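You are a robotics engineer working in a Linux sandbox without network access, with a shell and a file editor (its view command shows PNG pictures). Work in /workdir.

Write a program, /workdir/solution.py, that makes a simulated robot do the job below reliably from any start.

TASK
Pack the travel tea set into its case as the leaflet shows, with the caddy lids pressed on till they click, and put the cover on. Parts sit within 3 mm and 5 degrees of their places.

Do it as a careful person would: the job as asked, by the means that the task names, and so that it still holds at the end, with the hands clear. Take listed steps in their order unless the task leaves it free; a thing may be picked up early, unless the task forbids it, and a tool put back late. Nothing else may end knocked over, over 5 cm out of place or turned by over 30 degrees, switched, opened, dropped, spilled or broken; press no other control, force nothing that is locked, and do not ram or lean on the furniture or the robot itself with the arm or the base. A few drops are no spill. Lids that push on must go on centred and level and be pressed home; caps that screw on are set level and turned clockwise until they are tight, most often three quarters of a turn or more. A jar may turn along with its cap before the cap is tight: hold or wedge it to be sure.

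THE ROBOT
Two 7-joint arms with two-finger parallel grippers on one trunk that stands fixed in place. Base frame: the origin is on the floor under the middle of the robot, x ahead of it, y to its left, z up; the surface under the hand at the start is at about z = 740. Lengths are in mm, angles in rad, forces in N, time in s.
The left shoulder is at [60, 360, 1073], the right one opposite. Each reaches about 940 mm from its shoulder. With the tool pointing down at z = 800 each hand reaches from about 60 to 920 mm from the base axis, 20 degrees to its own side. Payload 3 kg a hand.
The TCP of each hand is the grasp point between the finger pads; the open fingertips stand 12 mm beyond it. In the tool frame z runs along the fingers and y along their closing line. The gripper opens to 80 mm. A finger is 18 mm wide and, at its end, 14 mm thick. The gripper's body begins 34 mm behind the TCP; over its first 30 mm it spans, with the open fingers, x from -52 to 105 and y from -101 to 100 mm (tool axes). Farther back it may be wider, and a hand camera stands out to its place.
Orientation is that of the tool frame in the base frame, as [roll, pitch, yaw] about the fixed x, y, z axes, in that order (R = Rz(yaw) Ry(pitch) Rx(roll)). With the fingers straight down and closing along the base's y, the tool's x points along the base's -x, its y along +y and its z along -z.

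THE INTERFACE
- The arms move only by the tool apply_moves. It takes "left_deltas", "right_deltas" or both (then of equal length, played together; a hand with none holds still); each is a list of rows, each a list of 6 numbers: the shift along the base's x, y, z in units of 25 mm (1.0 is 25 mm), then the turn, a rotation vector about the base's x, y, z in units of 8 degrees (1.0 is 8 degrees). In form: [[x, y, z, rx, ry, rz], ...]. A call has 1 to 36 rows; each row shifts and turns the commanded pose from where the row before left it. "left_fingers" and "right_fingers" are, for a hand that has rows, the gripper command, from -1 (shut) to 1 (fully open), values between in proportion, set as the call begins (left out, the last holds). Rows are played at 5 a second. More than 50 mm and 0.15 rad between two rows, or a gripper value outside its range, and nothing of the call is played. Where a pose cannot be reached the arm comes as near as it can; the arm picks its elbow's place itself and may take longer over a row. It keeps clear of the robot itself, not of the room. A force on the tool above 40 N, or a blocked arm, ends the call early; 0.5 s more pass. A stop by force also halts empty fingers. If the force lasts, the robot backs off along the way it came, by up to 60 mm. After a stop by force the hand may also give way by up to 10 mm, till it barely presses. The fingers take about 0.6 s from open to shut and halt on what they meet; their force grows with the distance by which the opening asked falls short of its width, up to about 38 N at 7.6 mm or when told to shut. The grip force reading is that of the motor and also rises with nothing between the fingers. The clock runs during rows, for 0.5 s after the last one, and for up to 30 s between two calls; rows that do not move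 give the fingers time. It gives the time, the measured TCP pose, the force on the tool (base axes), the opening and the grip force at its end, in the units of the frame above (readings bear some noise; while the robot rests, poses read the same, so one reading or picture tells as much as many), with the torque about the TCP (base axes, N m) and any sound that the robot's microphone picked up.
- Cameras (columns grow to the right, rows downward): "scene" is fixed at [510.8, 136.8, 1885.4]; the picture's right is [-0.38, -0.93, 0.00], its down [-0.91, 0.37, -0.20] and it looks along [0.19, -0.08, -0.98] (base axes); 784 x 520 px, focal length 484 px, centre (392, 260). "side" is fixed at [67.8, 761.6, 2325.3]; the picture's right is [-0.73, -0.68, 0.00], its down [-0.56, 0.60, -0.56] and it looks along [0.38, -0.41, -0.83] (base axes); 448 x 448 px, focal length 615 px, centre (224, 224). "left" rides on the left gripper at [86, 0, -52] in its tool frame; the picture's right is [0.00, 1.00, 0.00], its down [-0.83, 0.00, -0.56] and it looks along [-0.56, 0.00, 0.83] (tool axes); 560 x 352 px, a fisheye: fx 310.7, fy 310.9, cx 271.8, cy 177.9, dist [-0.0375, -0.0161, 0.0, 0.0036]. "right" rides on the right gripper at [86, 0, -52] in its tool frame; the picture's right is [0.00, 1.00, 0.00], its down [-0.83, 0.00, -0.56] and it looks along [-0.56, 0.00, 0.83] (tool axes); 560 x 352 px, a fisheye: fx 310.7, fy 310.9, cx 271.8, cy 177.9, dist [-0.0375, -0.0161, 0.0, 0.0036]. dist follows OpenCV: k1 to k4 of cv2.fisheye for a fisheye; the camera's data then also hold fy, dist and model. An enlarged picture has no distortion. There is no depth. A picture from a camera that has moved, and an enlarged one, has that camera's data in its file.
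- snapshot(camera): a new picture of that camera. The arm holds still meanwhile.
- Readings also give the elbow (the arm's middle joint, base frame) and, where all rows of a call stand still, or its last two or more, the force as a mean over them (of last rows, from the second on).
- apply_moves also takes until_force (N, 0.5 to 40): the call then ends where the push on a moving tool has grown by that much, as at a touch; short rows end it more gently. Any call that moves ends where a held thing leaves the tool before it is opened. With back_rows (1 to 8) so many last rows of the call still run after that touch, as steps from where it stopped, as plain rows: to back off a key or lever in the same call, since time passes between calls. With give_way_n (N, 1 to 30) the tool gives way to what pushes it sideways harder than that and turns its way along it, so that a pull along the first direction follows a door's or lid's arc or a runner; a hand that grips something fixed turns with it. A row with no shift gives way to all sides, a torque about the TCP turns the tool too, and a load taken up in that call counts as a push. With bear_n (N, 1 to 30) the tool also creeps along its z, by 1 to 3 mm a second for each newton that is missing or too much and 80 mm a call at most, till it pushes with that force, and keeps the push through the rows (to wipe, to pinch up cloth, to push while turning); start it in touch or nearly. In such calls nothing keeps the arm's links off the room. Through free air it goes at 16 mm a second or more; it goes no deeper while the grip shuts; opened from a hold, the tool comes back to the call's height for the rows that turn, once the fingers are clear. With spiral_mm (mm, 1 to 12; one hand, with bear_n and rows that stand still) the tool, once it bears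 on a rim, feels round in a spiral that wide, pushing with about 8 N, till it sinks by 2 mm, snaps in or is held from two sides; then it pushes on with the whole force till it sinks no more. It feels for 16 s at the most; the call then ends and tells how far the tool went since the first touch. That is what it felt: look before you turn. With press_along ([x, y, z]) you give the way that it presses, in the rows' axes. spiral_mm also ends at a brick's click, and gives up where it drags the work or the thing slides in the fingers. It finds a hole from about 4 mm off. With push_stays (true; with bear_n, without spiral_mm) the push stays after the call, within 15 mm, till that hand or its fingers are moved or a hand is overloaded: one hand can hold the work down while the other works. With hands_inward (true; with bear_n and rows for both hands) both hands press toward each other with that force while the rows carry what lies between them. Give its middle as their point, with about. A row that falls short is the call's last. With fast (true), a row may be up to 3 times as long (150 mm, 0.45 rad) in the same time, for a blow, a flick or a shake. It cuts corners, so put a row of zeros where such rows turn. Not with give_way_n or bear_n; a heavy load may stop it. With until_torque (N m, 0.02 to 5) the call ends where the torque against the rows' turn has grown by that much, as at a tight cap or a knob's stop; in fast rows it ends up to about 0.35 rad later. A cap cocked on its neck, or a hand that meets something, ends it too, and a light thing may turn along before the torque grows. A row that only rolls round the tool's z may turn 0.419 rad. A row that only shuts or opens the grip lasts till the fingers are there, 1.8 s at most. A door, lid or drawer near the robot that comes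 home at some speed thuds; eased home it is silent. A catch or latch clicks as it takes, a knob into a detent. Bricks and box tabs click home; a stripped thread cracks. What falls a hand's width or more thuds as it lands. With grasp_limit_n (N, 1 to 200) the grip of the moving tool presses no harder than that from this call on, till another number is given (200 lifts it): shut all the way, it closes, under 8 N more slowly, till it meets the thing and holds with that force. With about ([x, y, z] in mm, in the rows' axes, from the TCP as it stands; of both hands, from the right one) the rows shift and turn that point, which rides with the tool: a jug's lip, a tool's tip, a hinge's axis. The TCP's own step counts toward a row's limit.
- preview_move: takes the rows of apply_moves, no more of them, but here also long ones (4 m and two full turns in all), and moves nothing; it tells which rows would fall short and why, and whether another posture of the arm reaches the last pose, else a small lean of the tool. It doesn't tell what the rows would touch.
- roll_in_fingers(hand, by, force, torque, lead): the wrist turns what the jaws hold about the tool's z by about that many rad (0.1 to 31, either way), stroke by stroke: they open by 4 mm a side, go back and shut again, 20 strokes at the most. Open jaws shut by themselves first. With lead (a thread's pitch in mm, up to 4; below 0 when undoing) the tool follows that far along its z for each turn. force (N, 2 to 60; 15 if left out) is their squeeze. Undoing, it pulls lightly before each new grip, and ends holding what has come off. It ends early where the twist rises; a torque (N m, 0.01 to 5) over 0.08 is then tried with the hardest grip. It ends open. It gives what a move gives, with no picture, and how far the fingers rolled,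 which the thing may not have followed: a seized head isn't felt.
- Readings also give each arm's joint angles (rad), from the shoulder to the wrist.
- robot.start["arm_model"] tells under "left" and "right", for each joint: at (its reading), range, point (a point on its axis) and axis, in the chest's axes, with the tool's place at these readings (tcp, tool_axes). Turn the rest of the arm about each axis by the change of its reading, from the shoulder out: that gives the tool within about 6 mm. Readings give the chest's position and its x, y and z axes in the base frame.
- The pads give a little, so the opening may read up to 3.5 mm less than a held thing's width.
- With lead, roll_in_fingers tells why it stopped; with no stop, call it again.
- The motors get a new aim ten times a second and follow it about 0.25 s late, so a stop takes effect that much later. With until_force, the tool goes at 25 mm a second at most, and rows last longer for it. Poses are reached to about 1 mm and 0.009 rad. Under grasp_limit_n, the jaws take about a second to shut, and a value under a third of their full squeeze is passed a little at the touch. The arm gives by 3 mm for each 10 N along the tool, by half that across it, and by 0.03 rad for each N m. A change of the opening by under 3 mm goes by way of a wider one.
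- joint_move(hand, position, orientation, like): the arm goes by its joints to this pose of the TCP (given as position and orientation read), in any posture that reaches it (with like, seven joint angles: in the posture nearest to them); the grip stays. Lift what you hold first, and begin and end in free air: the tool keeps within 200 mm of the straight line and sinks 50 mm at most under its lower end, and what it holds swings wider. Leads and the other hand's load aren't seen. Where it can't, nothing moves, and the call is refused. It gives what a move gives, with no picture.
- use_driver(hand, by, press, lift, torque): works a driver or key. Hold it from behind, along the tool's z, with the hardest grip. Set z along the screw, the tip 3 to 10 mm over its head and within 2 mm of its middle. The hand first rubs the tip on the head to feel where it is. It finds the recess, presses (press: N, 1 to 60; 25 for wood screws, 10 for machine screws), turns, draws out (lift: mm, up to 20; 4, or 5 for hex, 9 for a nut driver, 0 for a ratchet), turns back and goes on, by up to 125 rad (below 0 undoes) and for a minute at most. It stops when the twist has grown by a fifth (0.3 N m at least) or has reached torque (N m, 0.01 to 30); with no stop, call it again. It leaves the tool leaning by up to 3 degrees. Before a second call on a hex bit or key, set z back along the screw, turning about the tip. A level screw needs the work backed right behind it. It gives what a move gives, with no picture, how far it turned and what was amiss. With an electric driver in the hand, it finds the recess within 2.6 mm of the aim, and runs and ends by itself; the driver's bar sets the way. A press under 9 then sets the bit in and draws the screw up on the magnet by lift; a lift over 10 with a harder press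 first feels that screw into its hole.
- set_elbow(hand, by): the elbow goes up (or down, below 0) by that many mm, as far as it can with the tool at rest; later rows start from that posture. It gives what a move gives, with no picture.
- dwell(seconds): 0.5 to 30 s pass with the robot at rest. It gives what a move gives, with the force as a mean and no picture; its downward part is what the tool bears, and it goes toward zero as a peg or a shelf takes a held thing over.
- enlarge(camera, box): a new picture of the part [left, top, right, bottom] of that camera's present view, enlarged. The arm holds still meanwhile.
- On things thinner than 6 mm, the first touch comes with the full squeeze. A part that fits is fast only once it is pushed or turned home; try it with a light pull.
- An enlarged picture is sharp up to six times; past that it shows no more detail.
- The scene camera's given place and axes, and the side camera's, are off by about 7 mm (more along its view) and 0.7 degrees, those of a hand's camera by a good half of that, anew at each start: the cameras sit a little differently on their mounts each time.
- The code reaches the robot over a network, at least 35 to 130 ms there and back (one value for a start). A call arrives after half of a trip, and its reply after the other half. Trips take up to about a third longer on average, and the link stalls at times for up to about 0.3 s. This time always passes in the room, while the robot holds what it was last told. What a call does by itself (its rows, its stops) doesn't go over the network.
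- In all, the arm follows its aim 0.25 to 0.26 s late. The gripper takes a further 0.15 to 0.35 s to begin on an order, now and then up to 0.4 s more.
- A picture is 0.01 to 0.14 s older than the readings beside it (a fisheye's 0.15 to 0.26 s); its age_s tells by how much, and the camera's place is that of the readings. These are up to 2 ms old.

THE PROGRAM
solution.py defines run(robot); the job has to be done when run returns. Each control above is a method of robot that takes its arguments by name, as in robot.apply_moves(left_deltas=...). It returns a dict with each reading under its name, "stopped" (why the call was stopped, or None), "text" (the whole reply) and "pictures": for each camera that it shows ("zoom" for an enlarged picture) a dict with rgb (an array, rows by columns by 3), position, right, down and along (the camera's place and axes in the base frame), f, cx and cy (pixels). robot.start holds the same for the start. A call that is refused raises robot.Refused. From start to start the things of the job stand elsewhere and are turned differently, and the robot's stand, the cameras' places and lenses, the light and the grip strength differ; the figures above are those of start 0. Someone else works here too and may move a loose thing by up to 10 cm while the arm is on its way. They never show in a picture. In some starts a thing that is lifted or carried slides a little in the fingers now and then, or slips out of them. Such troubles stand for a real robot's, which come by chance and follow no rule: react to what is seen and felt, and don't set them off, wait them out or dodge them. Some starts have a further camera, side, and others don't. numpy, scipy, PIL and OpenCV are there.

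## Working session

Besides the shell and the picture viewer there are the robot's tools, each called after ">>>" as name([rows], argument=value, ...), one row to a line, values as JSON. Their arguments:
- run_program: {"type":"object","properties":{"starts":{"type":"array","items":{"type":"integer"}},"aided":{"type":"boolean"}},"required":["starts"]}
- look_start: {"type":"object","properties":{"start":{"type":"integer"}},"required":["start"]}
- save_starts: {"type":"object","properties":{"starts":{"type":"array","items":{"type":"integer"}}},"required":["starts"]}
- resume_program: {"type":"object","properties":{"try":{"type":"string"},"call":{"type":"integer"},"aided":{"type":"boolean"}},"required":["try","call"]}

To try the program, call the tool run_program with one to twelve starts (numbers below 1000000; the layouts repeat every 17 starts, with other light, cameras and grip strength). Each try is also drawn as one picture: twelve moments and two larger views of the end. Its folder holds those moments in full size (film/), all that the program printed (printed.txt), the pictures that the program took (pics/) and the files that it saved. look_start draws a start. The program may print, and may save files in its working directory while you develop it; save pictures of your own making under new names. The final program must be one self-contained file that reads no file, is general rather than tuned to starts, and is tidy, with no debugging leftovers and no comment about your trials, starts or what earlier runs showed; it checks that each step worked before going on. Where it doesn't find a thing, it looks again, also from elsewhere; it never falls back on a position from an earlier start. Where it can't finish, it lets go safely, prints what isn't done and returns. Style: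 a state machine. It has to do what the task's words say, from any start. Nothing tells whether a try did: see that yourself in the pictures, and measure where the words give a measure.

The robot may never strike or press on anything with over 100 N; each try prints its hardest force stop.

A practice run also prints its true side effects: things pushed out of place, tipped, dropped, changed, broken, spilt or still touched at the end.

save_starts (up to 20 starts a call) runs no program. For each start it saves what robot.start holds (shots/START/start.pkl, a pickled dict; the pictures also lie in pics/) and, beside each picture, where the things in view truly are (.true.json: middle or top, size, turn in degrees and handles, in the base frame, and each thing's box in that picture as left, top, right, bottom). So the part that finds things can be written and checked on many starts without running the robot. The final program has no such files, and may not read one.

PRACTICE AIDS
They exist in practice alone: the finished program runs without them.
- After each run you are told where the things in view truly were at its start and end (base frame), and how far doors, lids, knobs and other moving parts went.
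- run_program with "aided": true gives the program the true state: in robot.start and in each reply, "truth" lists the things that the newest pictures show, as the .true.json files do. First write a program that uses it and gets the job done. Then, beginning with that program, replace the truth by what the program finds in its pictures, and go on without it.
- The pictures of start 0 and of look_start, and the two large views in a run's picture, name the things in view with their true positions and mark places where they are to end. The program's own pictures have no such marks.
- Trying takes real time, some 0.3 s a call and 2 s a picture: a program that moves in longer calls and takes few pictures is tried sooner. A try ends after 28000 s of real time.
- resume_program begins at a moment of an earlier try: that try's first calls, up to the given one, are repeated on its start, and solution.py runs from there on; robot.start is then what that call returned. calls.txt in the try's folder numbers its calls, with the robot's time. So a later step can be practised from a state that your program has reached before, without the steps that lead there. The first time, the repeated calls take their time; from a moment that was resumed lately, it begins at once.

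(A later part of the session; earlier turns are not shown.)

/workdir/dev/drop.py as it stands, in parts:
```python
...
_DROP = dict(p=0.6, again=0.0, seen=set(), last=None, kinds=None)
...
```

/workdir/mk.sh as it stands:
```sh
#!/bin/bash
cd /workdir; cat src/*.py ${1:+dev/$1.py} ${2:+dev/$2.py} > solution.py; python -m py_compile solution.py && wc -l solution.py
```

```bash
cd /workdir && cat src/e_plan.py src/d_robot.py
```

```text
# ---------------------------------------------------------------- planning grasps

class Relief:
    """The heights of things over the table, widened by a choice of margins."""

    def __init__(self, things, table):
        self.low = WORKSPACE[0] - 100
        self.heights = np.full(np.rint(np.ptp(WORKSPACE, axis=0) + 200).astype(int), table, np.float32)
        for thing in things:
            points = carry(thing.pose, thing.kind.fine_skin)
            cells = np.clip((points[:, :2] - self.low + 0.5).astype(int), 0, np.array(self.heights.shape) - 1)
            np.maximum.at(self.heights, tuple(cells.T), points[:, 2].astype(np.float32))
        self.widened = {}

    def rise(self, poses, points, margin):
        """For each pose, how far it must go up for its points to clear everything."""
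        if margin not in self.widened:
            disc = norm(np.moveaxis(np.mgrid[-margin:margin + 1, -margin:margin + 1], 0, -1)) < margin + 0.5
            self.widened[margin] = cv2.dilate(self.heights, disc.astype(np.uint8))
        rows = (make_pose((*-self.low, 0)) @ poses).reshape(-1, 4, 4)[:, :3].swapaxes(0, 1).astype(np.float32)
        columns, rises = np.c_[points, np.ones(len(points))].T.astype(np.float32), np.zeros(rows.shape[1])
        for first in range(0, len(rises), 64):
            x, y, z = rows[:, first:first + 64] @ columns
            under = cv2.remap(self.widened[margin], y, x, cv2.INTER_NEAREST, borderMode=cv2.BORDER_REPLICATE)
            rises[first:first + 64] = (under - z).max(1)
        return rises.reshape(poses.shape[:-2])


BODY_POINTS = np.vstack([block.skin(14.0) for block in HAND_BODY])
MARGINS = {1: 6.0, 2: 3.5, 3: 2.2, 5: 1.0, 8: 0.3, 12: 0.0}      # room beside the fingers, and its cost


def finger_points(opening):
    return np.vstack([block.skin(4.6) for block in fingers(opening)])


def hand_points(opening):
    return np.vstack([finger_points(opening), BODY_POINTS])


class Manner(Enum):
    LIFT = auto()
    TUG = auto()            # pinched, it slides along the table
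    HOOK = auto()           # it slides along the table with the fingers spread in its mouth
    DRAG = auto()           # it slides under the fingertips that press on it


def styles(thing, manner):
    """Ways to take hold, as (height of the pads' middle, their offset from the axis, tilt, lean, cost)."""
    kind, grips = thing.kind, thing.kind.grips
    slants = [(tilt, 0) for tilt in (-26, -20, -14, -8, 0, 8, 14, 20, 26, 32, 38, 44)]
    if kind is COVER:
        slants = [(0, lean) for lean in range(-36, 37, 6)]
    elif manner is Manner.HOOK:
        radius, height = kind.mouth
        room = np.sqrt(radius ** 2 - 14.5 ** 2) - 8.5
        grips = [(height - 7, share * room, 2 + 2 * share) for share in (0, 0.5, 1)]
        slants = [(tilt, 0) for tilt in (26, 32, 38, 44, 49)]
    found = [(tips + 9 * (np.cos(tilt) + abs(np.sin(tilt))), shift, tilt, lean, cost) for tips, offset, cost in grips
             for tilt, lean in np.array(slants) * DEG for shift in {offset, -offset}]
    for height in np.arange(0, kind.height + 5, 6) if thing.toppled else ():
        middle, whole = (abs(kind.skin[abs(kind.skin[:, 2] - height) < half, 1]).max() for half in (5.5, 12))
        if middle > whole - 0.5:
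            cost = 0.5 + abs(height - kind.height / 2) / 15
            found += [(height, 0, tilt, 0, cost) for tilt in np.arange(-175, 180, 10) * DEG]
    return np.array(found)


def grasps(kind, ways, yaws):
    """Tool poses in a thing's frame, by style and by turn about its axis."""
    tools = [make_pose((offset, 0, height), tool_axes(0.0, tilt, lean)) @ make_pose(-3 * UP)
             for height, offset, tilt, lean, _ in ways]
    return np.array([upright(*kind.hold) @ upright(0, 0, 0, yaw) for yaw in yaws]) @ np.array(tools)[:, None]


@dataclass
class Plan:
    arm: Arm
    thing: Thing
    goal: np.ndarray        # the thing's pose at the end
    grasp: np.ndarray       # the tool's pose in the thing's frame
    opening: float          # of the fingers as they come down
    manner: Manner
    cost: float
    pick: np.ndarray = None     # the tool's pose when it took hold
    attempts: int = 0           # to seat the thing


def cheapest(plans):
    return min(filter(None, plans), key=lambda plan: plan.cost, default=None)


class Planner:
    """Chooses the arm and the grasp that take a thing from where it is to a goal."""

    def __init__(self, arms, thing, others, table, manner=Manner.LIFT):
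        self.arms, self.thing, self.relief, self.manner = arms, thing, Relief(others, table), manner
        kind, ways = thing.kind, styles(thing, manner)
        width = np.ptp(kind.skin[:, 1]) if thing.toppled else kind.width
        self.opening = 0.0 if manner is Manner.HOOK else width + kind.spread
        self.fingers = finger_points(self.opening)
        self.yaws = np.arange(0, 360, 180 if kind.across else 7.5) * DEG
        self.grasps, self.prices = grasps(kind, ways, self.yaws), ways[:, -1]
        self.usable = np.ones(self.grasps.shape[:2], bool)
        if manner is not Manner.HOOK:
            own = Relief([thing], table - 100)
            self.usable = own.rise(thing.pose @ self.grasps, hand_points(self.opening + 4), 3) < -0.3
        self.picks = self.rate(thing.pose, True)

    def rate(self, pose, wanted):
        """For each arm, the cost of each wanted grasp on the thing at that pose, and the room beside the fingers."""
        poses, ratings = pose @ self.grasps, {}
        wanted = wanted & self.usable & (poses[..., 2, 2] < -0.55)
        for arm in self.arms:
            possible = wanted.copy()
            for lift in (0, 60):
                possible[possible] = arm.reaches(make_pose(UP * lift) @ poses[possible])
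            possible[possible] = self.relief.rise(poses[possible], BODY_POINTS, 10) < -4
            room, cost = np.zeros(possible.shape), np.full(possible.shape, np.inf)
            for margin, price in MARGINS.items():
                possible[possible] = self.relief.rise(poses[possible], self.fingers, margin) < -1
                room[possible], cost[possible] = margin, price
            tools = poses[room > 0]
            spare, bend, turn = arm.posture(tools)
            strain = 4 * np.exp(-spare / 8) + np.exp((0.1 - bend) / 0.2) + ((turn + 0.6) / 2.2) ** 2
            slant = (np.arccos(np.minimum(-tools[:, 2, 2], 1)) / (31 * DEG)) ** 2
            cost[room > 0] += strain + slant + 40 * tools[:, 2, 1] ** 2 * (self.thing.kind is not COVER)
            ratings[arm] = cost, room
        return ratings

    def akin(self, ratings):
        """The grasps that hold the thing like one of those rated possible."""
        possible = np.any([np.isfinite(cost) for cost, _ in ratings.values()], 0)
        return possible if self.thing.kind.period == 2 * np.pi else possible.any(1, keepdims=True)

    def way_is_free(self, arm, start, goal, grasp):
        if self.manner is Manner.LIFT:
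            return arm.reaches(arm.way(shifted(start @ grasp, UP * 60), shifted(goal @ grasp, UP * 60))[1], 0.0).all()
        path = arm.between(start @ grasp, goal @ grasp, np.linspace(0, 1, 16))
        skin = carry(inverse(grasp), self.thing.kind.skin + UP * 3)
        margin = next((margin for margin in (8, 5, 2) if self.relief.rise(path[0], skin, margin) < 0), 0)
        return (arm.reaches(path).all() and self.relief.rise(path, skin, margin).max() < 0
                and self.relief.rise(path, hand_points(self.opening), 8).max() < -3)

    def link(self, start, picks, goal, places):
        """The cheapest plan from start to goal with the rated grasps, or None."""
        kind, plans = self.thing.kind, []
        spins = self.yaws[:, None] - self.yaws
        allowed = np.abs(wrap(spins, kind.period)) < 0.01 if kind.period else np.ones(spins.shape, bool)
        for arm in self.arms:
            (pick, room), (place, _) = picks[arm], places[arm]
            rows = np.flatnonzero(np.isfinite(pick.min(1) + place.min(1)))
            first, last = (arm.posture(pose @ self.grasps[rows])[2] for pose in (start, goal))
            costs = self.prices[rows, None, None] + pick[rows, :, None] + place[rows, None]
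            costs = np.where(allowed, costs + 0.4 * abs(first[:, :, None] - last[:, None]), np.inf)
            for row, i, j in zip(*np.unravel_index(np.argsort(costs, None)[:30], costs.shape)):
                grasp, end = self.grasps[rows[row], i], goal @ upright(0, 0, 0, spins[j, i])
                if np.isfinite(costs[row, i, j]) and self.way_is_free(arm, start, end, grasp):
                    wider = 0 if self.manner is Manner.HOOK else np.clip(2 * room[rows[row], i] - 4, 0, 9)
                    opening = min(self.opening + wider, FULL_OPENING)
                    plans.append(Plan(arm, self.thing, end, grasp, opening, self.manner, costs[row, i, j]))
                    break
        return cheapest(plans)

    def direct(self, goal):
        return self.link(self.thing.pose, self.picks, goal, self.rate(goal, self.akin(self.picks)))

    def vacant(self, spots, margin):
        return (spot for spot in spots if self.relief.rise(spot, self.thing.kind.skin, margin) < 1)

    def by_way_of(self, spots, goal, later):
        """The first leg of a way to the goal on which the thing is put down at one of the spots, or None.

        later is the planner for the second leg.
        """
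        places, ways = later.rate(goal, True), []
        if not (self.akin(self.picks).any() and later.akin(places).any()):
            return None
        for spot in islice(self.vacant(spots, 12), 600):
            first = self.direct(spot)
            second = first and later.link(spot, later.rate(spot, later.akin(places)), goal, places)
            if second:
                first.cost += second.cost
                ways.append(first)
                if len(ways) == 16:
                    break
        return cheapest(ways)


# ---------------------------------------------------------------- the robot

TOOL_DOWN = np.diag([-1.0, 1.0, -1.0])
CAMERA_PLACE = np.array([86.0, 0.0, -52.0])     # in the tool frame
CAMERA_AXIS = np.array([-0.5624, 0.0, 0.8269])
FULL_OPENING = 80.0
HIGH = 910.0        # at this height of the TCP the hand clears everything on the table
ROW_UNITS = np.repeat([25.0, 8 * DEG], 3)


class Trouble(Exception):
    """Something did not go as planned; the job takes stock and tries again."""


def tool_axes(yaw, tilt=0.0, lean=0.0):
    """Fingers down, tilted about their closing line (above 0: the camera rises), then that line leaned and turned."""
    angles = np.stack(np.broadcast_arrays(yaw, lean, tilt), -1)
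    return Rotation.from_euler("ZXY", angles.reshape(-1, 3)).as_matrix().reshape(*angles.shape, 3) @ TOOL_DOWN


class Arm:
    """One arm: its readings, its reach and its moves. Every move starts from the measured pose."""
    UPPER_ARM, FOREARM, FOREARM_BEND, WRIST_OFFSET, HAND_LENGTH = 326.6, 392.8, 0.2116, 88.0, 207.0

    def __init__(self, rig, name):
        self.rig, self.name, self.side = rig, name, 1 if name == "left" else -1
        self.shoulder = np.add(rig.start["chest position"], rig.start["arm_model"][name]["point"][0])

    def reading(self, what):
        return self.rig.readings[f"{self.name}_{what}"]

    @property
    def pose(self):
        return make_pose(self.reading("position"), Rotation.from_euler("xyz", self.reading("orientation")).as_matrix())

    @property
    def width(self):
        return self.reading("width")

    def bearing(self, position):
        return np.arctan2(position[..., 1] - self.shoulder[1], position[..., 0] - self.shoulder[0])

    def posture(self, poses):
        """For tool poses, with the elbow up: the reach to spare, the sine of the wrist's bend and the hand's turn.

        The turn is that of the last joint: 0 with the camera toward the shoulder.
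        """
        flange = poses[..., :3, 3] - self.HAND_LENGTH * poses[..., :3, 2]
        outward = unit(np.cross(poses[..., :3, 2], np.cross(UP, flange - self.shoulder)))
        line = flange - self.WRIST_OFFSET * outward - self.shoulder
        span = norm(line)
        cosine = (span ** 2 + self.FOREARM ** 2 - self.UPPER_ARM ** 2) / (2 * span * self.FOREARM)
        slope = np.arcsin(line[..., 2] / span) - np.arccos(np.clip(cosine, -1, 1)) - self.FOREARM_BEND
        forearm = unit(line * (1, 1, 0)) * np.cos(slope)[..., None] + UP * np.sin(slope)[..., None]
        turn = np.arctan2(-self.side * (outward * poses[..., :3, 1]).sum(-1), -(outward * poses[..., :3, 0]).sum(-1))
        spare = self.UPPER_ARM + self.FOREARM - span
        return spare, (forearm * outward).sum(-1), wrap(turn + np.pi / 4) - np.pi / 4

    def reaches(self, poses, spare=2.0):
        left, bend, turn = self.posture(poses)
        return (left > spare) & (left < 400) & (bend > -0.15) & (turn > -202 * DEG) & (turn < 105 * DEG)

    def split(self, pose):
        """A pose as (x, y, z, yaw, tilt, lean), the yaw within the hand's range."""
        yaw, lean, tilt = Rotation.from_matrix(pose[:3, :3] @ TOOL_DOWN).as_euler("ZXY")
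        middle = self.bearing(pose[:3, 3]) - self.side * np.pi / 4
        return np.r_[pose[:3, 3], wrap(yaw - middle) + middle, tilt, lean]

    def between(self, first, last, shares):
        a, b = self.split(first), self.split(last)
        return np.array([make_pose(x[:3], tool_axes(*x[3:])) for x in a + np.outer(shares, b - a)])

    def drawn_in(self, pose, radius):
        outward = (pose[:3, 3] - self.shoulder) * (1, 1, 0)
        return shifted(pose, -unit(outward) * max(norm(outward) - radius, 0))

    def way(self, first, last, wide_load=False):
        """The stops from first to last and the poses on the way.

        The hand is drawn in first if it cannot turn far out, or if its load would sweep the back of the table.
        """
        for radius in (2000, 780, 740, 700, 660, 620)[wide_load:]:
            stops = [first, self.drawn_in(first, radius), self.drawn_in(last, radius), last]
            poses = np.vstack([self.between(a, b, np.linspace(0, 1, 30)) for a, b in zip(stops, stops[1:])])
            spare = self.posture(poses)[0]
            if spare.min() > min(spare[0], spare[-1], 10) - 1:
                break
        return stops, poses

    def route(self, stops, stride):
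        """Poses, one a row, through the stops; the steps are shorter near each stop."""
        poses = [self.pose]
        for stop in stops:
            change = self.split(stop) - self.split(poses[-1])
            if len(poses) > 1 and not change.round(2).any():
                continue
            count = int(1.3 * max(norm(change[:3]) / stride, abs(change[3:]).sum() / 0.14)) + 1
            shares = np.arange(1, count + 1) / count
            poses += list(self.between(poses[-1], stop, shares - 0.28 * np.sin(2 * np.pi * shares) / (2 * np.pi)))
        return poses

    def apply(self, rows, opening=None, **options):
        if opening is not None:
            options[f"{self.name}_fingers"] = float(np.clip(2 * opening / FULL_OPENING - 1, -1, 1))
        return self.rig.call("apply_moves", **{f"{self.name}_deltas": np.round(rows, 5).tolist()}, **options)

    def play(self, stops, stride=46.0, rest=1, **options):
        """Goes through the stops. Returns why the arm stopped early, or None."""
        poses = self.route(stops, stride)
        rows = [difference(b, a) / ROW_UNITS for a, b in zip(poses, poses[1:])] + [np.zeros(6)] * rest
        for first in range(0, len(rows), 36):
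            stopped = self.apply(rows[first:first + 36], **options)["stopped"]
            if stopped:
                return stopped
        return None

    def move(self, *stops, **options):
        """Goes through the stops in free air."""
        for way in (stops, stops[-1:]):
            stopped = self.play(way, **options)
            if stopped:
                raise Trouble(f"the {self.name} arm {stopped}")
            if norm(difference(stops[-1], self.pose) / (6, 6, 6, 0.08, 0.08, 0.08)) < 1:
                return
        raise Trouble(f"the {self.name} arm did not get where it was sent")

    def swing(self, target, **options):
        """Goes to the target high over the table."""
        self.move(*self.way(shifted(self.pose, UP * max(HIGH - self.pose[2, 3], 0)), target)[0], **options)

    def trim(self, target, point=np.zeros(3), tolerance=0.5, turn=0.9 * DEG, tries=4):
        """Brings a point of the tool's frame to where the target has it. A turn smaller than the given one is left."""
        for _ in range(tries):
            miss = carry(target, point) - carry(self.pose, point)
            if norm(difference(target, self.pose)[3:]) > turn:
                self.move(target)
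            elif norm(miss * (1, 1, 0.6)) > tolerance:
                self.move(shifted(self.pose, miss))
            else:
                return

    def grip(self, opening, rows=4, **options):
        self.apply(np.zeros((rows, 6)), opening, **options)

    def viewpoint(self, target, distance, axes):
        """The tool pose from which the camera looks at the target; far out, it looks more aslant than asked."""
        across = unit(np.cross(target - self.shoulder, UP))
        for slant in np.arange(0, 50, 4) * DEG:
            turned = rot(across * slant) @ axes
            level, sight = target - turned @ CAMERA_PLACE, turned @ CAMERA_AXIS
            pose = make_pose(level - max(distance, (level[2] - HIGH) / min(sight[2], -0.3)) * sight, turned)
            if self.reaches(pose, 15):
                return pose
        return None

    def home(self):
        return make_pose(self.shoulder + (350, self.side * 70, -40), tool_axes(0.0))


def hand_part(block, tool):
    foot = np.r_[(block.low[:2] + block.high[:2]) / 2, block.low[2]]
    return Thing(Kind("hand", "black", [Block(block.low - foot, block.high - foot)]), tool @ make_pose(foot))


class Rig:
    """The robot's arms and cameras."""

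    def __init__(self, robot):
        self.robot, self.start, self.readings = robot, robot.start, dict(robot.start)
        self.arms = [Arm(self, "left"), Arm(self, "right")]
        self.mounts = {camera: np.zeros(6) for camera in ("scene", "left", "right")}

    def call(self, control, **arguments):
        reply = getattr(self.robot, control)(**arguments)
        self.readings.update({"heard": None, **reply})
        return reply

    def lens(self, camera):
        """The camera's whole view, from where it is now."""
        data = self.start["pictures"][camera]
        for arm in self.arms:
            if arm.name == camera:
                axes = Rotation.from_euler("xyz", self.start[f"{camera}_orientation"]).as_matrix()
                moved = arm.pose @ inverse(make_pose(self.start[f"{camera}_position"], axes))
                data = dict(data, position=carry(moved, data["position"]),
                            **{key: moved[:3, :3] @ data[key] for key in ("right", "down", "along")})
        return Lens(data, self.mounts[camera])

    def _enlarge(self, camera, low, high):
        return self.call("enlarge", camera=camera, box=np.r_[low, high].round(1).tolist())["pictures"]["zoom"]

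    def look(self, camera, points):
        """An enlarged picture of the part of the camera's view that holds the points."""
        lens = self.lens(camera)
        pixels = np.clip(lens.project(points), 0, lens.size)
        low, high = pixels.min(0) - 4, pixels.max(0) + 4
        half = np.maximum(high - low, 60) / 2
        middle = np.clip((low + high) / 2, np.minimum(half, lens.size / 2), np.maximum(lens.size - half, lens.size / 2))
        data = self._enlarge(camera, np.maximum(middle - half, 0), np.minimum(middle + half, lens.size))
        blockers = [hand_part(block, arm.pose) for arm in self.arms
                    for block in fingers(arm.width) + (HAND_BODY[:1] if arm.name == camera else HAND_BODY)]
        return View(data, self.mounts[camera], blockers)

    def panorama(self, corners, mm_per_pixel=0.8):
        """The scene camera's view of a flat region, put together from enlarged pictures."""
        lens = self.lens("scene")
        zoom = max(1.0, 1 / (mm_per_pixel * lens.pixels_per_mm(corners.mean(0))))
        outline = lens.project(corners).astype(np.float32)
        low, high = np.maximum(outline.min(0), 0), np.minimum(outline.max(0), lens.size)
        tile = lens.size / zoom
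        counts = np.ceil((high - low) / (tile - 2)).astype(int)
        whole = dict(lens.data, f=lens.data["f"] * zoom, cx=(lens.data["cx"] - low[0]) * zoom,
                     cy=(lens.data["cy"] - low[1]) * zoom)
        whole["rgb"] = np.zeros((*np.ceil((high - low) * zoom).astype(int)[::-1], 3), np.uint8)
        for index in np.ndindex(*counts):
            corner = np.minimum(low + (tile - 2) * index, lens.size - tile)
            square = (corner + tile * np.array([(0, 0), (1, 0), (1, 1), (0, 1)])).astype(np.float32)
            if cv2.intersectConvexConvex(square, cv2.convexHull(outline))[0] > 0:
                data = self._enlarge("scene", corner, corner + tile)
                scale = whole["f"] / data["f"]
                warp = np.array([[scale, 0, whole["cx"] - 0.5 - scale * (data["cx"] - 0.5)],
                                 [0, scale, whole["cy"] - 0.5 - scale * (data["cy"] - 0.5)]])
                cv2.warpAffine(data["rgb"], warp, whole["rgb"].shape[1::-1], whole["rgb"], cv2.INTER_LINEAR,
                               cv2.BORDER_TRANSPARENT)
        return View(whole, self.mounts["scene"])
```

```bash
cd /workdir && cat src/c_search.py
```

```text
# ---------------------------------------------------------------- searching the table

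WORKSPACE = np.array([(560.0, -660.0), (1100.0, 560.0)])
HUES = {"green": (110, 185), "gold": (66, 105), "cork": (53, 72), "wood": (25, 56), "red": (-20, 28),
        "blue": (-155, -80)}     # direction, in degrees, of (log red/green, log green/blue) seen from grey


def tint(colours):
    return np.log((colours[..., :2] + 4) / (colours[..., 1:] + 4))


def has_colour(tints, colour):
    strength = norm(tints)
    if colour == "steel":
        return strength < 0.12
    low, high = HUES[colour]
    hue = np.arctan2(tints[..., 1], tints[..., 0]) / DEG
    return ((hue - low) % 360 < high - low) & (strength > {"green": 0.08, "blue": 0.12}.get(colour, 0.2))


def workspace_grid(z, cell):
    x, y = (np.arange(low, high, cell) for low, high in WORKSPACE.T)
    return np.stack([*np.meshgrid(x, y, indexing="ij"), np.full((len(x), len(y)), z)], -1)


def peaks(score, floor, apart, most):
    """The highest local maxima of an image, as (row, column)."""
    tops = (score >= cv2.dilate(score, np.ones((apart, apart), np.uint8))) & (score > floor)
    return np.argwhere(tops)[np.argsort(-score[tops])[:most]]


class Search:
    """Finds things on the table in one view."""

    def __init__(self, view, table):
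        self.view, self.table = view, table
        colours, inside = self.flat(table, 8.0)
        tints = tint(colours[inside])
        self.grey = np.median(np.vstack([tints[norm(tints) < 0.25], (0, 0)]), 0)

    def flat(self, z, cell):
        """The view laid out on the level plane at z (rows along x), and where it shows that plane."""
        pixels = self.view.project(workspace_grid(z, cell))
        colours = sample(self.view.smooth, pixels)
        return colours, self.view.covers(pixels) & (colours.sum(-1) > 3)

    def mask(self, colour, z, cell):
        colours, inside = self.flat(z, cell)
        return has_colour(tint(colours) - self.grey, colour) & inside

    def colour_share(self, thing, others):
        """The share of the thing's visible skin that has its colour."""
        points = thing.skin()
        points = points[::max(1, len(points) // 300)]
        points = points[self.view.visible(points, thing, others)]
        tints = tint(sample(self.view.smooth, self.view.project(points))) - self.grey
        return has_colour(tints, thing.kind.colour).mean() if len(points) > 5 else 0.0

    def ring_guesses(self, kind):
        """Places where the circles of a round thing show."""
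        score = 0.0
        for radius, height in kind.rims:
            offsets = np.stack(np.mgrid[-32:33, -32:33][::-1], -1).astype(float)
            ring = np.exp(-(norm(offsets) - radius) ** 2)
            kernel = doubled(unit(offsets)) * (ring / ring.sum())[..., None]
            edges = edge_field(self.flat(self.table + height, 1.0)[0], 0.8)
            score = score + sum(cv2.filter2D(edges[..., k], -1, kernel[..., k]) for k in (0, 1)) / len(kind.rims)
        return [upright(*(WORKSPACE[0] + peak), self.table) for peak in peaks(score, 0.12, 9, 24)]

    def shape_guesses(self, kind, cell, height, depth):
        """Places and turns at which an oblong thing, from depth below the height to as far above, fills its colour."""
        mask = self.mask(kind.colour, self.table + height, cell).astype(np.float32)
        if not mask.any():
            return []
        sight = workspace_grid(self.table + height, cell)[mask > 0].mean(0) - self.view.eye
        parallax = np.outer([-depth, 0, depth], sight / sight[2] - UP)[:, None, None]
        half = int((kind.radius + depth) / cell) + 9
        offsets = np.stack([*np.mgrid[-half:half + 1, -half:half + 1] * cell, np.zeros((2 * half + 1,) * 2)], -1)
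        low, high = kind.skin.min(0), kind.skin.max(0)
        best, best_yaw = np.zeros_like(mask), np.zeros_like(mask)
        for yaw in np.arange(0, kind.period, 5 * DEG):
            local = (offsets + parallax) @ rot(UP * yaw)
            outside = Block(low - UP, high).distance(local + UP * high[2] / 2).min(0)
            top = (outside < 0) & (depth_in_pockets(local[1]) < 0 if kind is CASE else True)
            around = ~top & (outside < 8 * cell)
            kernel = top / top.sum() - 0.7 * around / around.sum()
            score = cv2.filter2D(mask, -1, kernel, borderType=cv2.BORDER_CONSTANT)
            best_yaw[score > best], best = yaw, np.maximum(score, best)
        return [upright(*(WORKSPACE[0] + peak * cell), self.table, best_yaw[tuple(peak)])
                for peak in peaks(best, 0.3, 15, 3)]

    def guesses(self, kind):
        if kind.rims:
            return self.ring_guesses(kind)
        return self.shape_guesses(kind, *{CASE: (3.0, CASE_TOP, 0), COVER: (3.0, 40, 40), SCOOP: (1.5, 12, 0)}[kind])

    def has_its_colour(self, thing, others):
        return self.colour_share(thing, others) > {"red": 0.12, "blue": 0.12, "wood": 0.45}.get(thing.kind.colour, 0.68)

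    def settle(self, thing, others):
        """Fits a guess. Returns the evidence for it: the edges found, less a price for those missed."""
        if thing.kind in (TEAPOT, PITCHER):
            orient(thing, self.view, others, 3)
        elif thing.kind.period:
            swivel(thing, self.view, others, np.arange(-4, 4.1, 2) * DEG, thing.kind.radius / 4, 2.0)
        else:
            slide(thing, self.view, others, 3, 1.0)
        fit_well(thing, [self.view], others)
        return thing.edges_seen * (thing.match - 0.4) * self.has_its_colour(thing, others)

    def find(self, wanted, known):
        """The things, of the wanted kinds and beside the known ones, that the view shows."""
        sites = []
        for kind in dict.fromkeys(wanted):
            guesses = (Thing(kind, pose) for pose in self.guesses(kind))
            likely = (thing for thing in guesses if not overlaps(thing, known)
                      and (kind.radius > 50 and not kind.rims or self.has_its_colour(thing, known)))
            for thing in islice(likely, wanted.count(kind) + 4):
                evidence = self.settle(thing, known)
                if evidence > 4 and not overlaps(thing, known):
                    sites.append((evidence, thing))
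        groups = []
        for evidence, thing in sorted(sites, key=lambda site: -site[0]):
            group = next((group for first, group in groups if overlaps(thing, [first])), None)
            if group is None:
                groups.append((thing, group := {}))
            group.setdefault(thing.kind, (evidence, thing))
        table = np.array([[group.get(kind, (0,))[0] for kind in wanted] for _, group in groups]).reshape(-1, len(wanted))
        return [groups[i][1][wanted[j]][1] for i, j in zip(*linear_sum_assignment(-table)) if table[i, j] > 0]


def overlaps(thing, others):
    """Whether the thing would stand where one of the others does."""
    for other in others:
        if norm(thing.middle[:2] - other.middle[:2]) < thing.kind.radius + other.kind.radius:
            for a, b in ((thing, other), (other, thing)):
                hull = cv2.convexHull(carry(a.pose, a.kind.body.skin)[:, :2].astype(np.float32))
                if cv2.pointPolygonTest(hull, tuple(b.middle[:2]), True) > -8:
                    return True
    return False


# ---------------------------------------------------------------- things that have fallen

def postures(kind):
    """Rotations that sample the ways in which a thing may lie, but for a round one's turn about its axis."""
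    if kind.period:
        angles = [(yaw, pitch, roll) for yaw in range(0, 180, 9) for pitch in (0, -15, 15)
                  for roll in (0, -30, 30, -90, 90, 180)]
    else:
        angles = [(yaw, lean, 0) for lean in range(0, 181, 15)
                  for yaw in np.linspace(0, 360, max(1, round(22 * np.sin(lean * DEG))), endpoint=False)]
    return Rotation.from_euler("ZYX", angles, degrees=True).as_matrix()


def strange_sites(kind, search, first_view, known):
    """Points over the table at which edges of the kind's colour show that were not there at first."""
    view = search.view
    scale = view.pixels_per_mm(known[0].position)
    strange = has_colour(tint(view.smooth) - search.grey, kind.colour) * norm(view.edge_field(1.0))
    strange *= cv2.GaussianBlur(norm(view.smooth - first_view.smooth), (0, 0), 2 * scale) > 12
    for thing in known:
        if thing.kind is CASE:
            rims = np.vstack([rectangle(-141, 141, -96, 96, z, 2.0)[0] for z in (0, CASE_RIM)])
            strange[view.painted(view.project(carry(thing.pose, rims)), 4 * scale)] = 0
        elif kind.colour in (thing.kind.colour, "steel"):
            strange[view.painted(view.project(carry(thing.pose, thing.kind.fine_skin)), 2.5 * scale)] = 0
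    score = cv2.GaussianBlur(strange.astype(np.float32), (0, 0), 0.55 * kind.radius * scale)
    sites = view.on_plane(peaks(score, 0.008, int(60 * scale), 9)[:, ::-1].astype(float), search.table + 40)
    return [site for site in sites if (WORKSPACE[0] < site[:2]).all() and (site[:2] < WORKSPACE[1]).all()][:3]


def rough_poses(kind, site, views, known, table):
    """For each posture, the place near the first view's ray through the site that agrees best with the edges of the
    kind's colour that known things do not account for. The best poses come first."""
    ray = (site - views[0].eye) / (site - views[0].eye)[2]
    steps = np.mgrid[-24:25:4, -24:25:4, 8:97:4].reshape(3, -1).T + UP * (table - site[2])
    places, sights, found = site + steps @ np.array([(1, 0, 0), (0, 1, 0), ray]), [], []
    for view in views:
        scale = view.pixels_per_mm(site)
        coloured = has_colour(tint(view.smooth) - Search(view, table).grey, kind.colour)
        counted = view.painted(np.argwhere(coloured)[:, ::-1], 1.5 * scale)
        for thing in known:
            if thing.kind.colour == kind.colour and norm(thing.middle - site) < 200:
                counted &= ~view.painted(view.outline(thing, known)[1], 2.6 * scale)
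        image = cv2.GaussianBlur(view.edge_field(0.6 * scale) * counted[..., None], (0, 0), 1.6 * scale)
        growth = norm(site - view.eye) / norm(places - view.eye)
        sights.append((view, image, view.project(places)[:, None], growth[:, None, None]))
    for axes in postures(kind):
        thing, score = Thing(kind, make_pose(site - axes[:, 2] * kind.height / 2, axes)), 0.0
        for view, image, middles, growth in sights:
            _, pixels, normals = (column[::3] for column in view.outline(thing, []))
            edges = sample(image, middles + growth * (pixels - view.project(site)))
            score = score + np.einsum("ijk,jk", edges, doubled(normals)) / np.sqrt(len(pixels) + 1)
        score[places[:, 2] - site[2] + thing.skin()[:, 2].min() < table - 6] = 0
        found.append((score.max(), shifted(thing.pose, places[score.argmax()] - site)))
    return [pose for _, pose in sorted(found, key=lambda pair: -pair[0])]


def rests(thing, others, table):
    """Whether the thing touches the table or another thing, without sinking in."""
    skin = thing.skin()
    return abs(min(skin[:, 2].min() - table, *(other.distance(skin).min() for other in others))) < 3.5


def find_fallen(kind, site, views, known, table, places):
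    """A thing of the kind that lies in any way near the site, or stands in one of the places; else None."""
    poses = rough_poses(kind.body, site, views, known, table)
    flip = make_pose(UP * kind.height, np.diag([1.0, -1.0, -1.0]))
    trials = [Thing(kind.body, pose) for pose in poses[:10] + [pose @ flip for pose in poses[:2]] + places]
    for trial in trials:
        fit(trial, views, known, FREE, (5, 4, 3, 2, 1.2, 0.7, 0.5))
    trials = [trial for trial in trials if rests(trial, known, table)]
    if not trials:
        return None
    thing = Thing(kind, likeliest(trials).pose)
    if kind.period == 2 * np.pi:
        turned = [thing.pose @ upright(0, 0, 0, turn) for turn in np.arange(0, 360, 10) * DEG]
        thing = fit_from(turned, kind, views, known, FREE)
    return thing if fit_well(thing, views, known, FREE) > 0.42 else None
```

```bash
cd /workdir && cat dev/lg.sh && cat > dev/drv8.py <<'EOF'


# dev driver: the whole job, with things dropped on purpose
exec(open("/workdir/dev/drop.py").read())
_DROP["p"] = 0.35
EOF
./mk.sh wrap drv8; cat src/b_vision.py
```

```text
#!/bin/bash
# short log: troubles and results
for d in "$@"; do echo "== $d"; grep -E '^##|Error|Traceback' /workdir/runs/$d/log.txt | cut -c4-${W:-130}; done
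2102 solution.py


# ---------------------------------------------------------------- pictures

def sample(image, pixels):
    """Bilinear values of an image at an array of pixels."""
    flat = pixels.reshape(-1, 2).astype(np.float32)
    grid = np.pad(flat, ((0, -len(flat) % 1000 or 1000), (0, 0))).reshape(-1, 1000, 2)
    values = cv2.remap(image, grid, None, cv2.INTER_LINEAR, borderMode=cv2.BORDER_REPLICATE)
    return values.reshape(-1, *image.shape[2:])[:len(flat)].reshape(*pixels.shape[:-1], *image.shape[2:])


class Lens:
    """A camera's place and projection, with the correction (shift, turn) of its mount."""

    def __init__(self, data, mount):
        self.data = data
        u, _, vt = np.linalg.svd(np.array([data["right"], data["down"], data["along"]]))
        self.given_axes = u @ vt
        self.centre = np.array([data["cx"], data["cy"]]) - 0.5
        self.size = np.array(data["rgb"].shape[1::-1])
        self.remount(mount)

    def remount(self, mount):
        self.axes = rot(mount[3:]) @ self.given_axes
        self.eye = self.data["position"] + mount[:3] @ self.given_axes

    def project(self, points):
        local = (points - self.eye) @ self.axes.T
        if self.data.get("model") != "fisheye":
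            return self.centre + self.data["f"] * local[..., :2] / np.maximum(local[..., 2:], 1.0)
        angle = np.arctan2(norm(local[..., :2]), local[..., 2])
        bent = angle * (1 + sum(k * angle ** (2 * i + 2) for i, k in enumerate(self.data["dist"])))
        return self.centre + unit(local[..., :2]) * bent[..., None] * (self.data["f"], self.data["fy"])

    def pixels_per_mm(self, point):
        return self.data["f"] / max((point - self.eye) @ self.axes[2], 20.0)

    def covers(self, pixels, border=3):
        return ((pixels > border) & (pixels < self.size - 1 - border)).all(-1)


class View(Lens):
    """An undistorted picture. blockers are things of the robot that hide parts of it."""
    FAINT = 7.0     # an edge of this many grey levels counts half

    def __init__(self, data, mount, blockers=()):
        super().__init__(data, mount)
        self.blockers, self.image, self.levels = list(blockers), data["rgb"].astype(np.float32), {}

    @cached_property
    def smooth(self):
        return cv2.GaussianBlur(self.image, (0, 0), 0.7)

    def edge_field(self, blur):
        blur = max(0.8, round(blur * 2) / 2)
        if blur not in self.levels:
            self.levels[blur] = edge_field(self.image, blur)
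        return self.levels[blur]

    def painted(self, pixels, radius):
        """A mask of the picture that is set within the radius of the pixels."""
        mask = np.ones(self.image.shape[:2], np.uint8)
        mask[tuple(np.rint(pixels[self.covers(pixels, 0)]).astype(int).T[::-1])] = 0
        return cv2.distanceTransform(mask, cv2.DIST_L2, 3) <= radius

    def on_plane(self, pixels, z):
        rays = np.concatenate([(pixels - self.centre) / self.data["f"], np.ones_like(pixels[..., :1])], -1) @ self.axes
        return self.eye + rays * ((z - self.eye[2]) / np.minimum(rays[..., 2:], -1e-3))

    def visible(self, points, owner, others):
        """Which points of the owner lie in the picture with nothing in front of them."""
        seen = self.covers(self.project(points))
        sight = unit(self.eye - points)
        for thing in [owner, *others, *self.blockers]:
            size = np.hypot(thing.kind.radius, thing.kind.height / 2) + 2
            ahead = ((thing.middle - points) * sight).sum(1)
            near = seen & (ahead > -size) & (norm(thing.middle - points - ahead[:, None] * sight) < size)
            if near.any():
                steps = np.maximum(ahead[near, None] + np.linspace(-size, size, 48), 1.0)
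                steps = np.minimum(steps, norm(self.eye - points[near])[:, None])
                depth = thing.distance(points[near, None] + steps[..., None] * sight[near, None]).min(1)
                seen[near] = depth > (-0.3 if thing is owner else 0.7)
        return seen

    def outline(self, thing, others):
        """The thing's visible edges: points in its own frame, their pixels and their normals."""
        points, tangents = thing.kind.edges(carry(inverse(thing.pose), self.eye))
        keep = self.visible(carry(thing.pose, points), thing, others)
        points, tangents = points[keep], tangents[keep]
        pixels = self.project(carry(thing.pose, points))
        run = unit(self.project(carry(thing.pose, points + 0.2 * tangents)) - pixels)
        return points, pixels, run[:, ::-1] * (-1, 1)

    def nearest_edges(self, pixels, normals, reach):
        """For each pixel, the way along its normal to the best edge within reach, and that edge's contrast."""
        ticks = np.arange(-round(2 * reach) - 3, round(2 * reach) + 4) / 2
        colours = sample(self.smooth, pixels[:, None] + ticks[:, None] * normals[:, None])
        contrast = norm(colours[:, 4:] - colours[:, :-4])
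        before, here, after, ticks = contrast[:, :-2], contrast[:, 1:-1], contrast[:, 2:], ticks[3:-3]
        merit = np.sqrt(here) * ((here >= before) & (here > after)) / (1 + (ticks / reach) ** 2)
        best = np.arange(len(pixels)), merit.argmax(1)
        bend = np.minimum(before[best] - 2 * here[best] + after[best], -1e-6)
        way = ticks[best[1]] + np.clip(0.25 * (before[best] - after[best]) / bend, -0.25, 0.25)
        return way, here[best] * (merit[best] > 0)


def edge_field(image, blur):
    """Per pixel, the doubled direction of the colour gradient; its length nears 1 on a clear edge."""
    smooth = cv2.GaussianBlur(image, (0, 0), blur)
    gx, gy = (cv2.Sobel(smooth, cv2.CV_32F, i, 1 - i, scale=blur / 3.2) for i in (1, 0))
    xx, yy, xy = ((a * b).sum(2) for a, b in ((gx, gx), (gy, gy), (gx, gy)))
    return np.dstack([xx - yy, 2 * xy]) / (xx + yy + 3 * (2 * View.FAINT) ** 2)[..., None]


def doubled(normals):
    return np.stack([normals[..., 0] ** 2 - normals[..., 1] ** 2, 2 * normals[..., 0] * normals[..., 1]], -1)


# ---------------------------------------------------------------- fitting models to pictures

def slide(thing, view, others, reach, cell, axes=np.eye(3)[:2]):
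    """Shifts the thing over a grid along two axes to where its edges agree best. Returns the agreement."""
    points, pixels, normals = view.outline(thing, others)
    thing.match, thing.edges_seen = 0.0, len(points)
    if len(points) < 12:
        return 0.0
    world = carry(thing.pose, points)
    ticks = np.arange(-reach, reach + cell / 2, cell)
    shifts = np.stack(np.meshgrid(ticks, ticks), -1).reshape(-1, 2)
    slopes = np.stack([view.project(world + axis) - pixels for axis in axes])
    edges = view.edge_field(0.6 * cell * view.pixels_per_mm(thing.middle))
    agreement = (sample(edges, pixels + np.tensordot(shifts, slopes, 1)) * doubled(normals)).sum(2).mean(1)
    thing.pose, thing.match = shifted(thing.pose, shifts[agreement.argmax()] @ axes), agreement.max()
    return thing.match


def likeliest(trials):
    """The trial with the most edges found, less a price for those missed."""
    price = 0.55 * max(trial.match for trial in trials)
    return max(trials, key=lambda trial: trial.edges_seen * (trial.match - price))


def swivel(thing, view, others, turns, reach, cell):
    """Like slide, trying each of the turns about the thing's axis as well."""
    trials = [Thing(thing.kind, thing.pose @ upright(0, 0, 0, turn)) for turn in turns]
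    for trial in trials:
        slide(trial, view, others, reach, cell)
    thing.pose = likeliest(trials).pose


STANDING = np.array([20, 20, 0.001, 1e-5, 1e-5, 0.3])
FREE = np.array([20, 20, 20, 0.3, 0.3, 0.3])


def fit(thing, views, others, slack=STANDING, reaches=(2.0, 1.2, 0.7, 0.5)):
    """Refines the thing's pose on the edges of the views and sets its match.

    slack is how far it may shift along and turn about the base axes for the price of one misfit edge.
    """
    pivot = make_pose(UP * thing.kind.height / 2)
    start, step = thing.pose @ pivot, np.zeros(6)
    probes = np.diag([0.1, 0.1, 0.1, 0.002, 0.002, 0.002])

    def placed(change):
        return nudged(start, change) @ inverse(pivot)

    for reach in reaches:
        rows, misses, weights = [], [], []
        for view in views:
            scale = view.pixels_per_mm(thing.middle)
            points, pixels, normals = view.outline(thing, others)
            way, contrast = view.nearest_edges(pixels, normals, max(reach * scale, 1.5))
            slopes = [((view.project(carry(placed(step + p), points)) - pixels) * normals).sum(1) / p.sum()
                      for p in probes]
            spread = max(0.25 * reach * scale, 0.45)
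            rows.append(np.stack(slopes, 1) / spread)
            misses.append(way / spread)
            weights.append(contrast ** 2 / (contrast ** 2 + View.FAINT ** 2))
        rows, misses, weights = np.vstack(rows), np.concatenate(misses), np.concatenate(weights)
        thing.edges_seen = len(misses)
        if len(misses) < 12:
            thing.match = 0.0
            return 0.0
        stiffness = np.diag(1 / np.asarray(slack, float) ** 2)
        if not thing.kind.period:
            stiffness[3:, 3:] += 1e8 * np.outer(thing.pose[:3, 2], thing.pose[:3, 2])
        change = np.zeros(6)
        for _ in range(6):
            trust = weights / (1 + (misses - rows @ change) ** 2)
            change = np.linalg.solve(rows.T * trust @ rows + stiffness, rows.T * trust @ misses - stiffness @ step)
        step += change
        thing.pose = placed(step)
    thing.match = float(np.mean(weights * (abs(misses - rows @ change) < 2)))
    return thing.match


def fit_from(starts, kind, views, others, slack):
    """The best of the fits from several poses."""
    trials = [Thing(kind, pose) for pose in starts]
    for trial in trials:
        fit(trial, views, others, slack)
    return likeliest(trials)


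def fit_well(thing, views, others, slack=STANDING):
    """Like fit; the scoop is jolted as well, since one of its parallel edges is easily taken for another."""
    fit(thing, views, others, slack)
    jolts = [(8, 0, 0, 0), (0, 3, 0, 0), (0, 0, 0, 0.055), (0, 1.5, 0, 0.03), (0, 1.5, 0, -0.03)]
    jolts += [(0, 0, 3, 0)] * (slack is FREE)
    for _ in range(3 if thing.kind is SCOOP else 0):
        starts = [thing.pose @ upright(*np.multiply(jolt, sign)) for jolt in jolts for sign in (-1, 1)]
        best = fit_from(starts, SCOOP, views, others, slack)
        if best.match < thing.match + 0.02:
            break
        thing.pose, thing.match, thing.edges_seen = best.pose, best.match, best.edges_seen
    return thing.match


def orient(thing, view, others, reach):
    """Finds a round thing, and the way that its spout or lip points."""
    if slide(thing, view, others, reach, 1.0) < 0.25:
        return
    slack, first = np.array([20, 20, 2, 1e-5, 1e-5, 0.3]), Thing(thing.kind, thing.pose)
    fit(first, [view], others, slack)
    swivel(first, view, others, np.arange(0, 360, 3) * DEG, 0, 1.2)
    second = Thing(thing.kind, first.pose)
    swivel(second, view, others, np.arange(168, 193, 3) * DEG, 0, 1.2)
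    best = fit_from([first.pose, second.pose], thing.kind, [view], others, slack)
    thing.pose = make_pose(thing.position, best.pose[:3, :3])


def calibrate(views, case, others, mount, case_slack):
    """Finds the correction of one camera's mount, and refines the case's pose, from its views of the case.

    Returns the correction and the misfit that is left, in pixels.
    """
    marks = []
    for view in views:
        seen = Thing(CASE, case.pose)
        swivel(seen, view, others, np.arange(-4.5, 4.6, 1.5) * DEG, 48, 3.0)
        if fit(seen, [view], others, FREE, (5, 3, 2, 1.2, 0.8, 0.8)) < 0.6:
            return mount, np.inf
        points, pixels, normals = view.outline(seen, others)
        way, contrast = view.nearest_edges(pixels, normals, 1.5)
        good = (contrast > 2 * View.FAINT) & (abs(way) < 1)
        marks.append((view, points[good], (pixels + way[:, None] * normals)[good], normals[good]))
    slack = np.r_[5, 5, 5, np.full(3, 0.5 * DEG), case_slack]

    def misses(x):
        pose, found = nudged(case.pose, x[6:] * slack[6:]), []
        for view, points, pixels, normals in marks:
            view.remount(x[:6] * slack[:6])
            found.append(((view.project(carry(pose, points)) - pixels) * normals).sum(1))
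        return np.concatenate([*found, x * 0.7])

    best = least_squares(misses, np.zeros(12))
    left = misses(best.x)[:-12]
    if norm(best.x[:6]) > 7:
        return mount, np.inf
    case.pose = nudged(case.pose, best.x[6:] * slack[6:])
    return best.x[:6] * slack[:6], float(np.sqrt(np.mean(left ** 2)))
```

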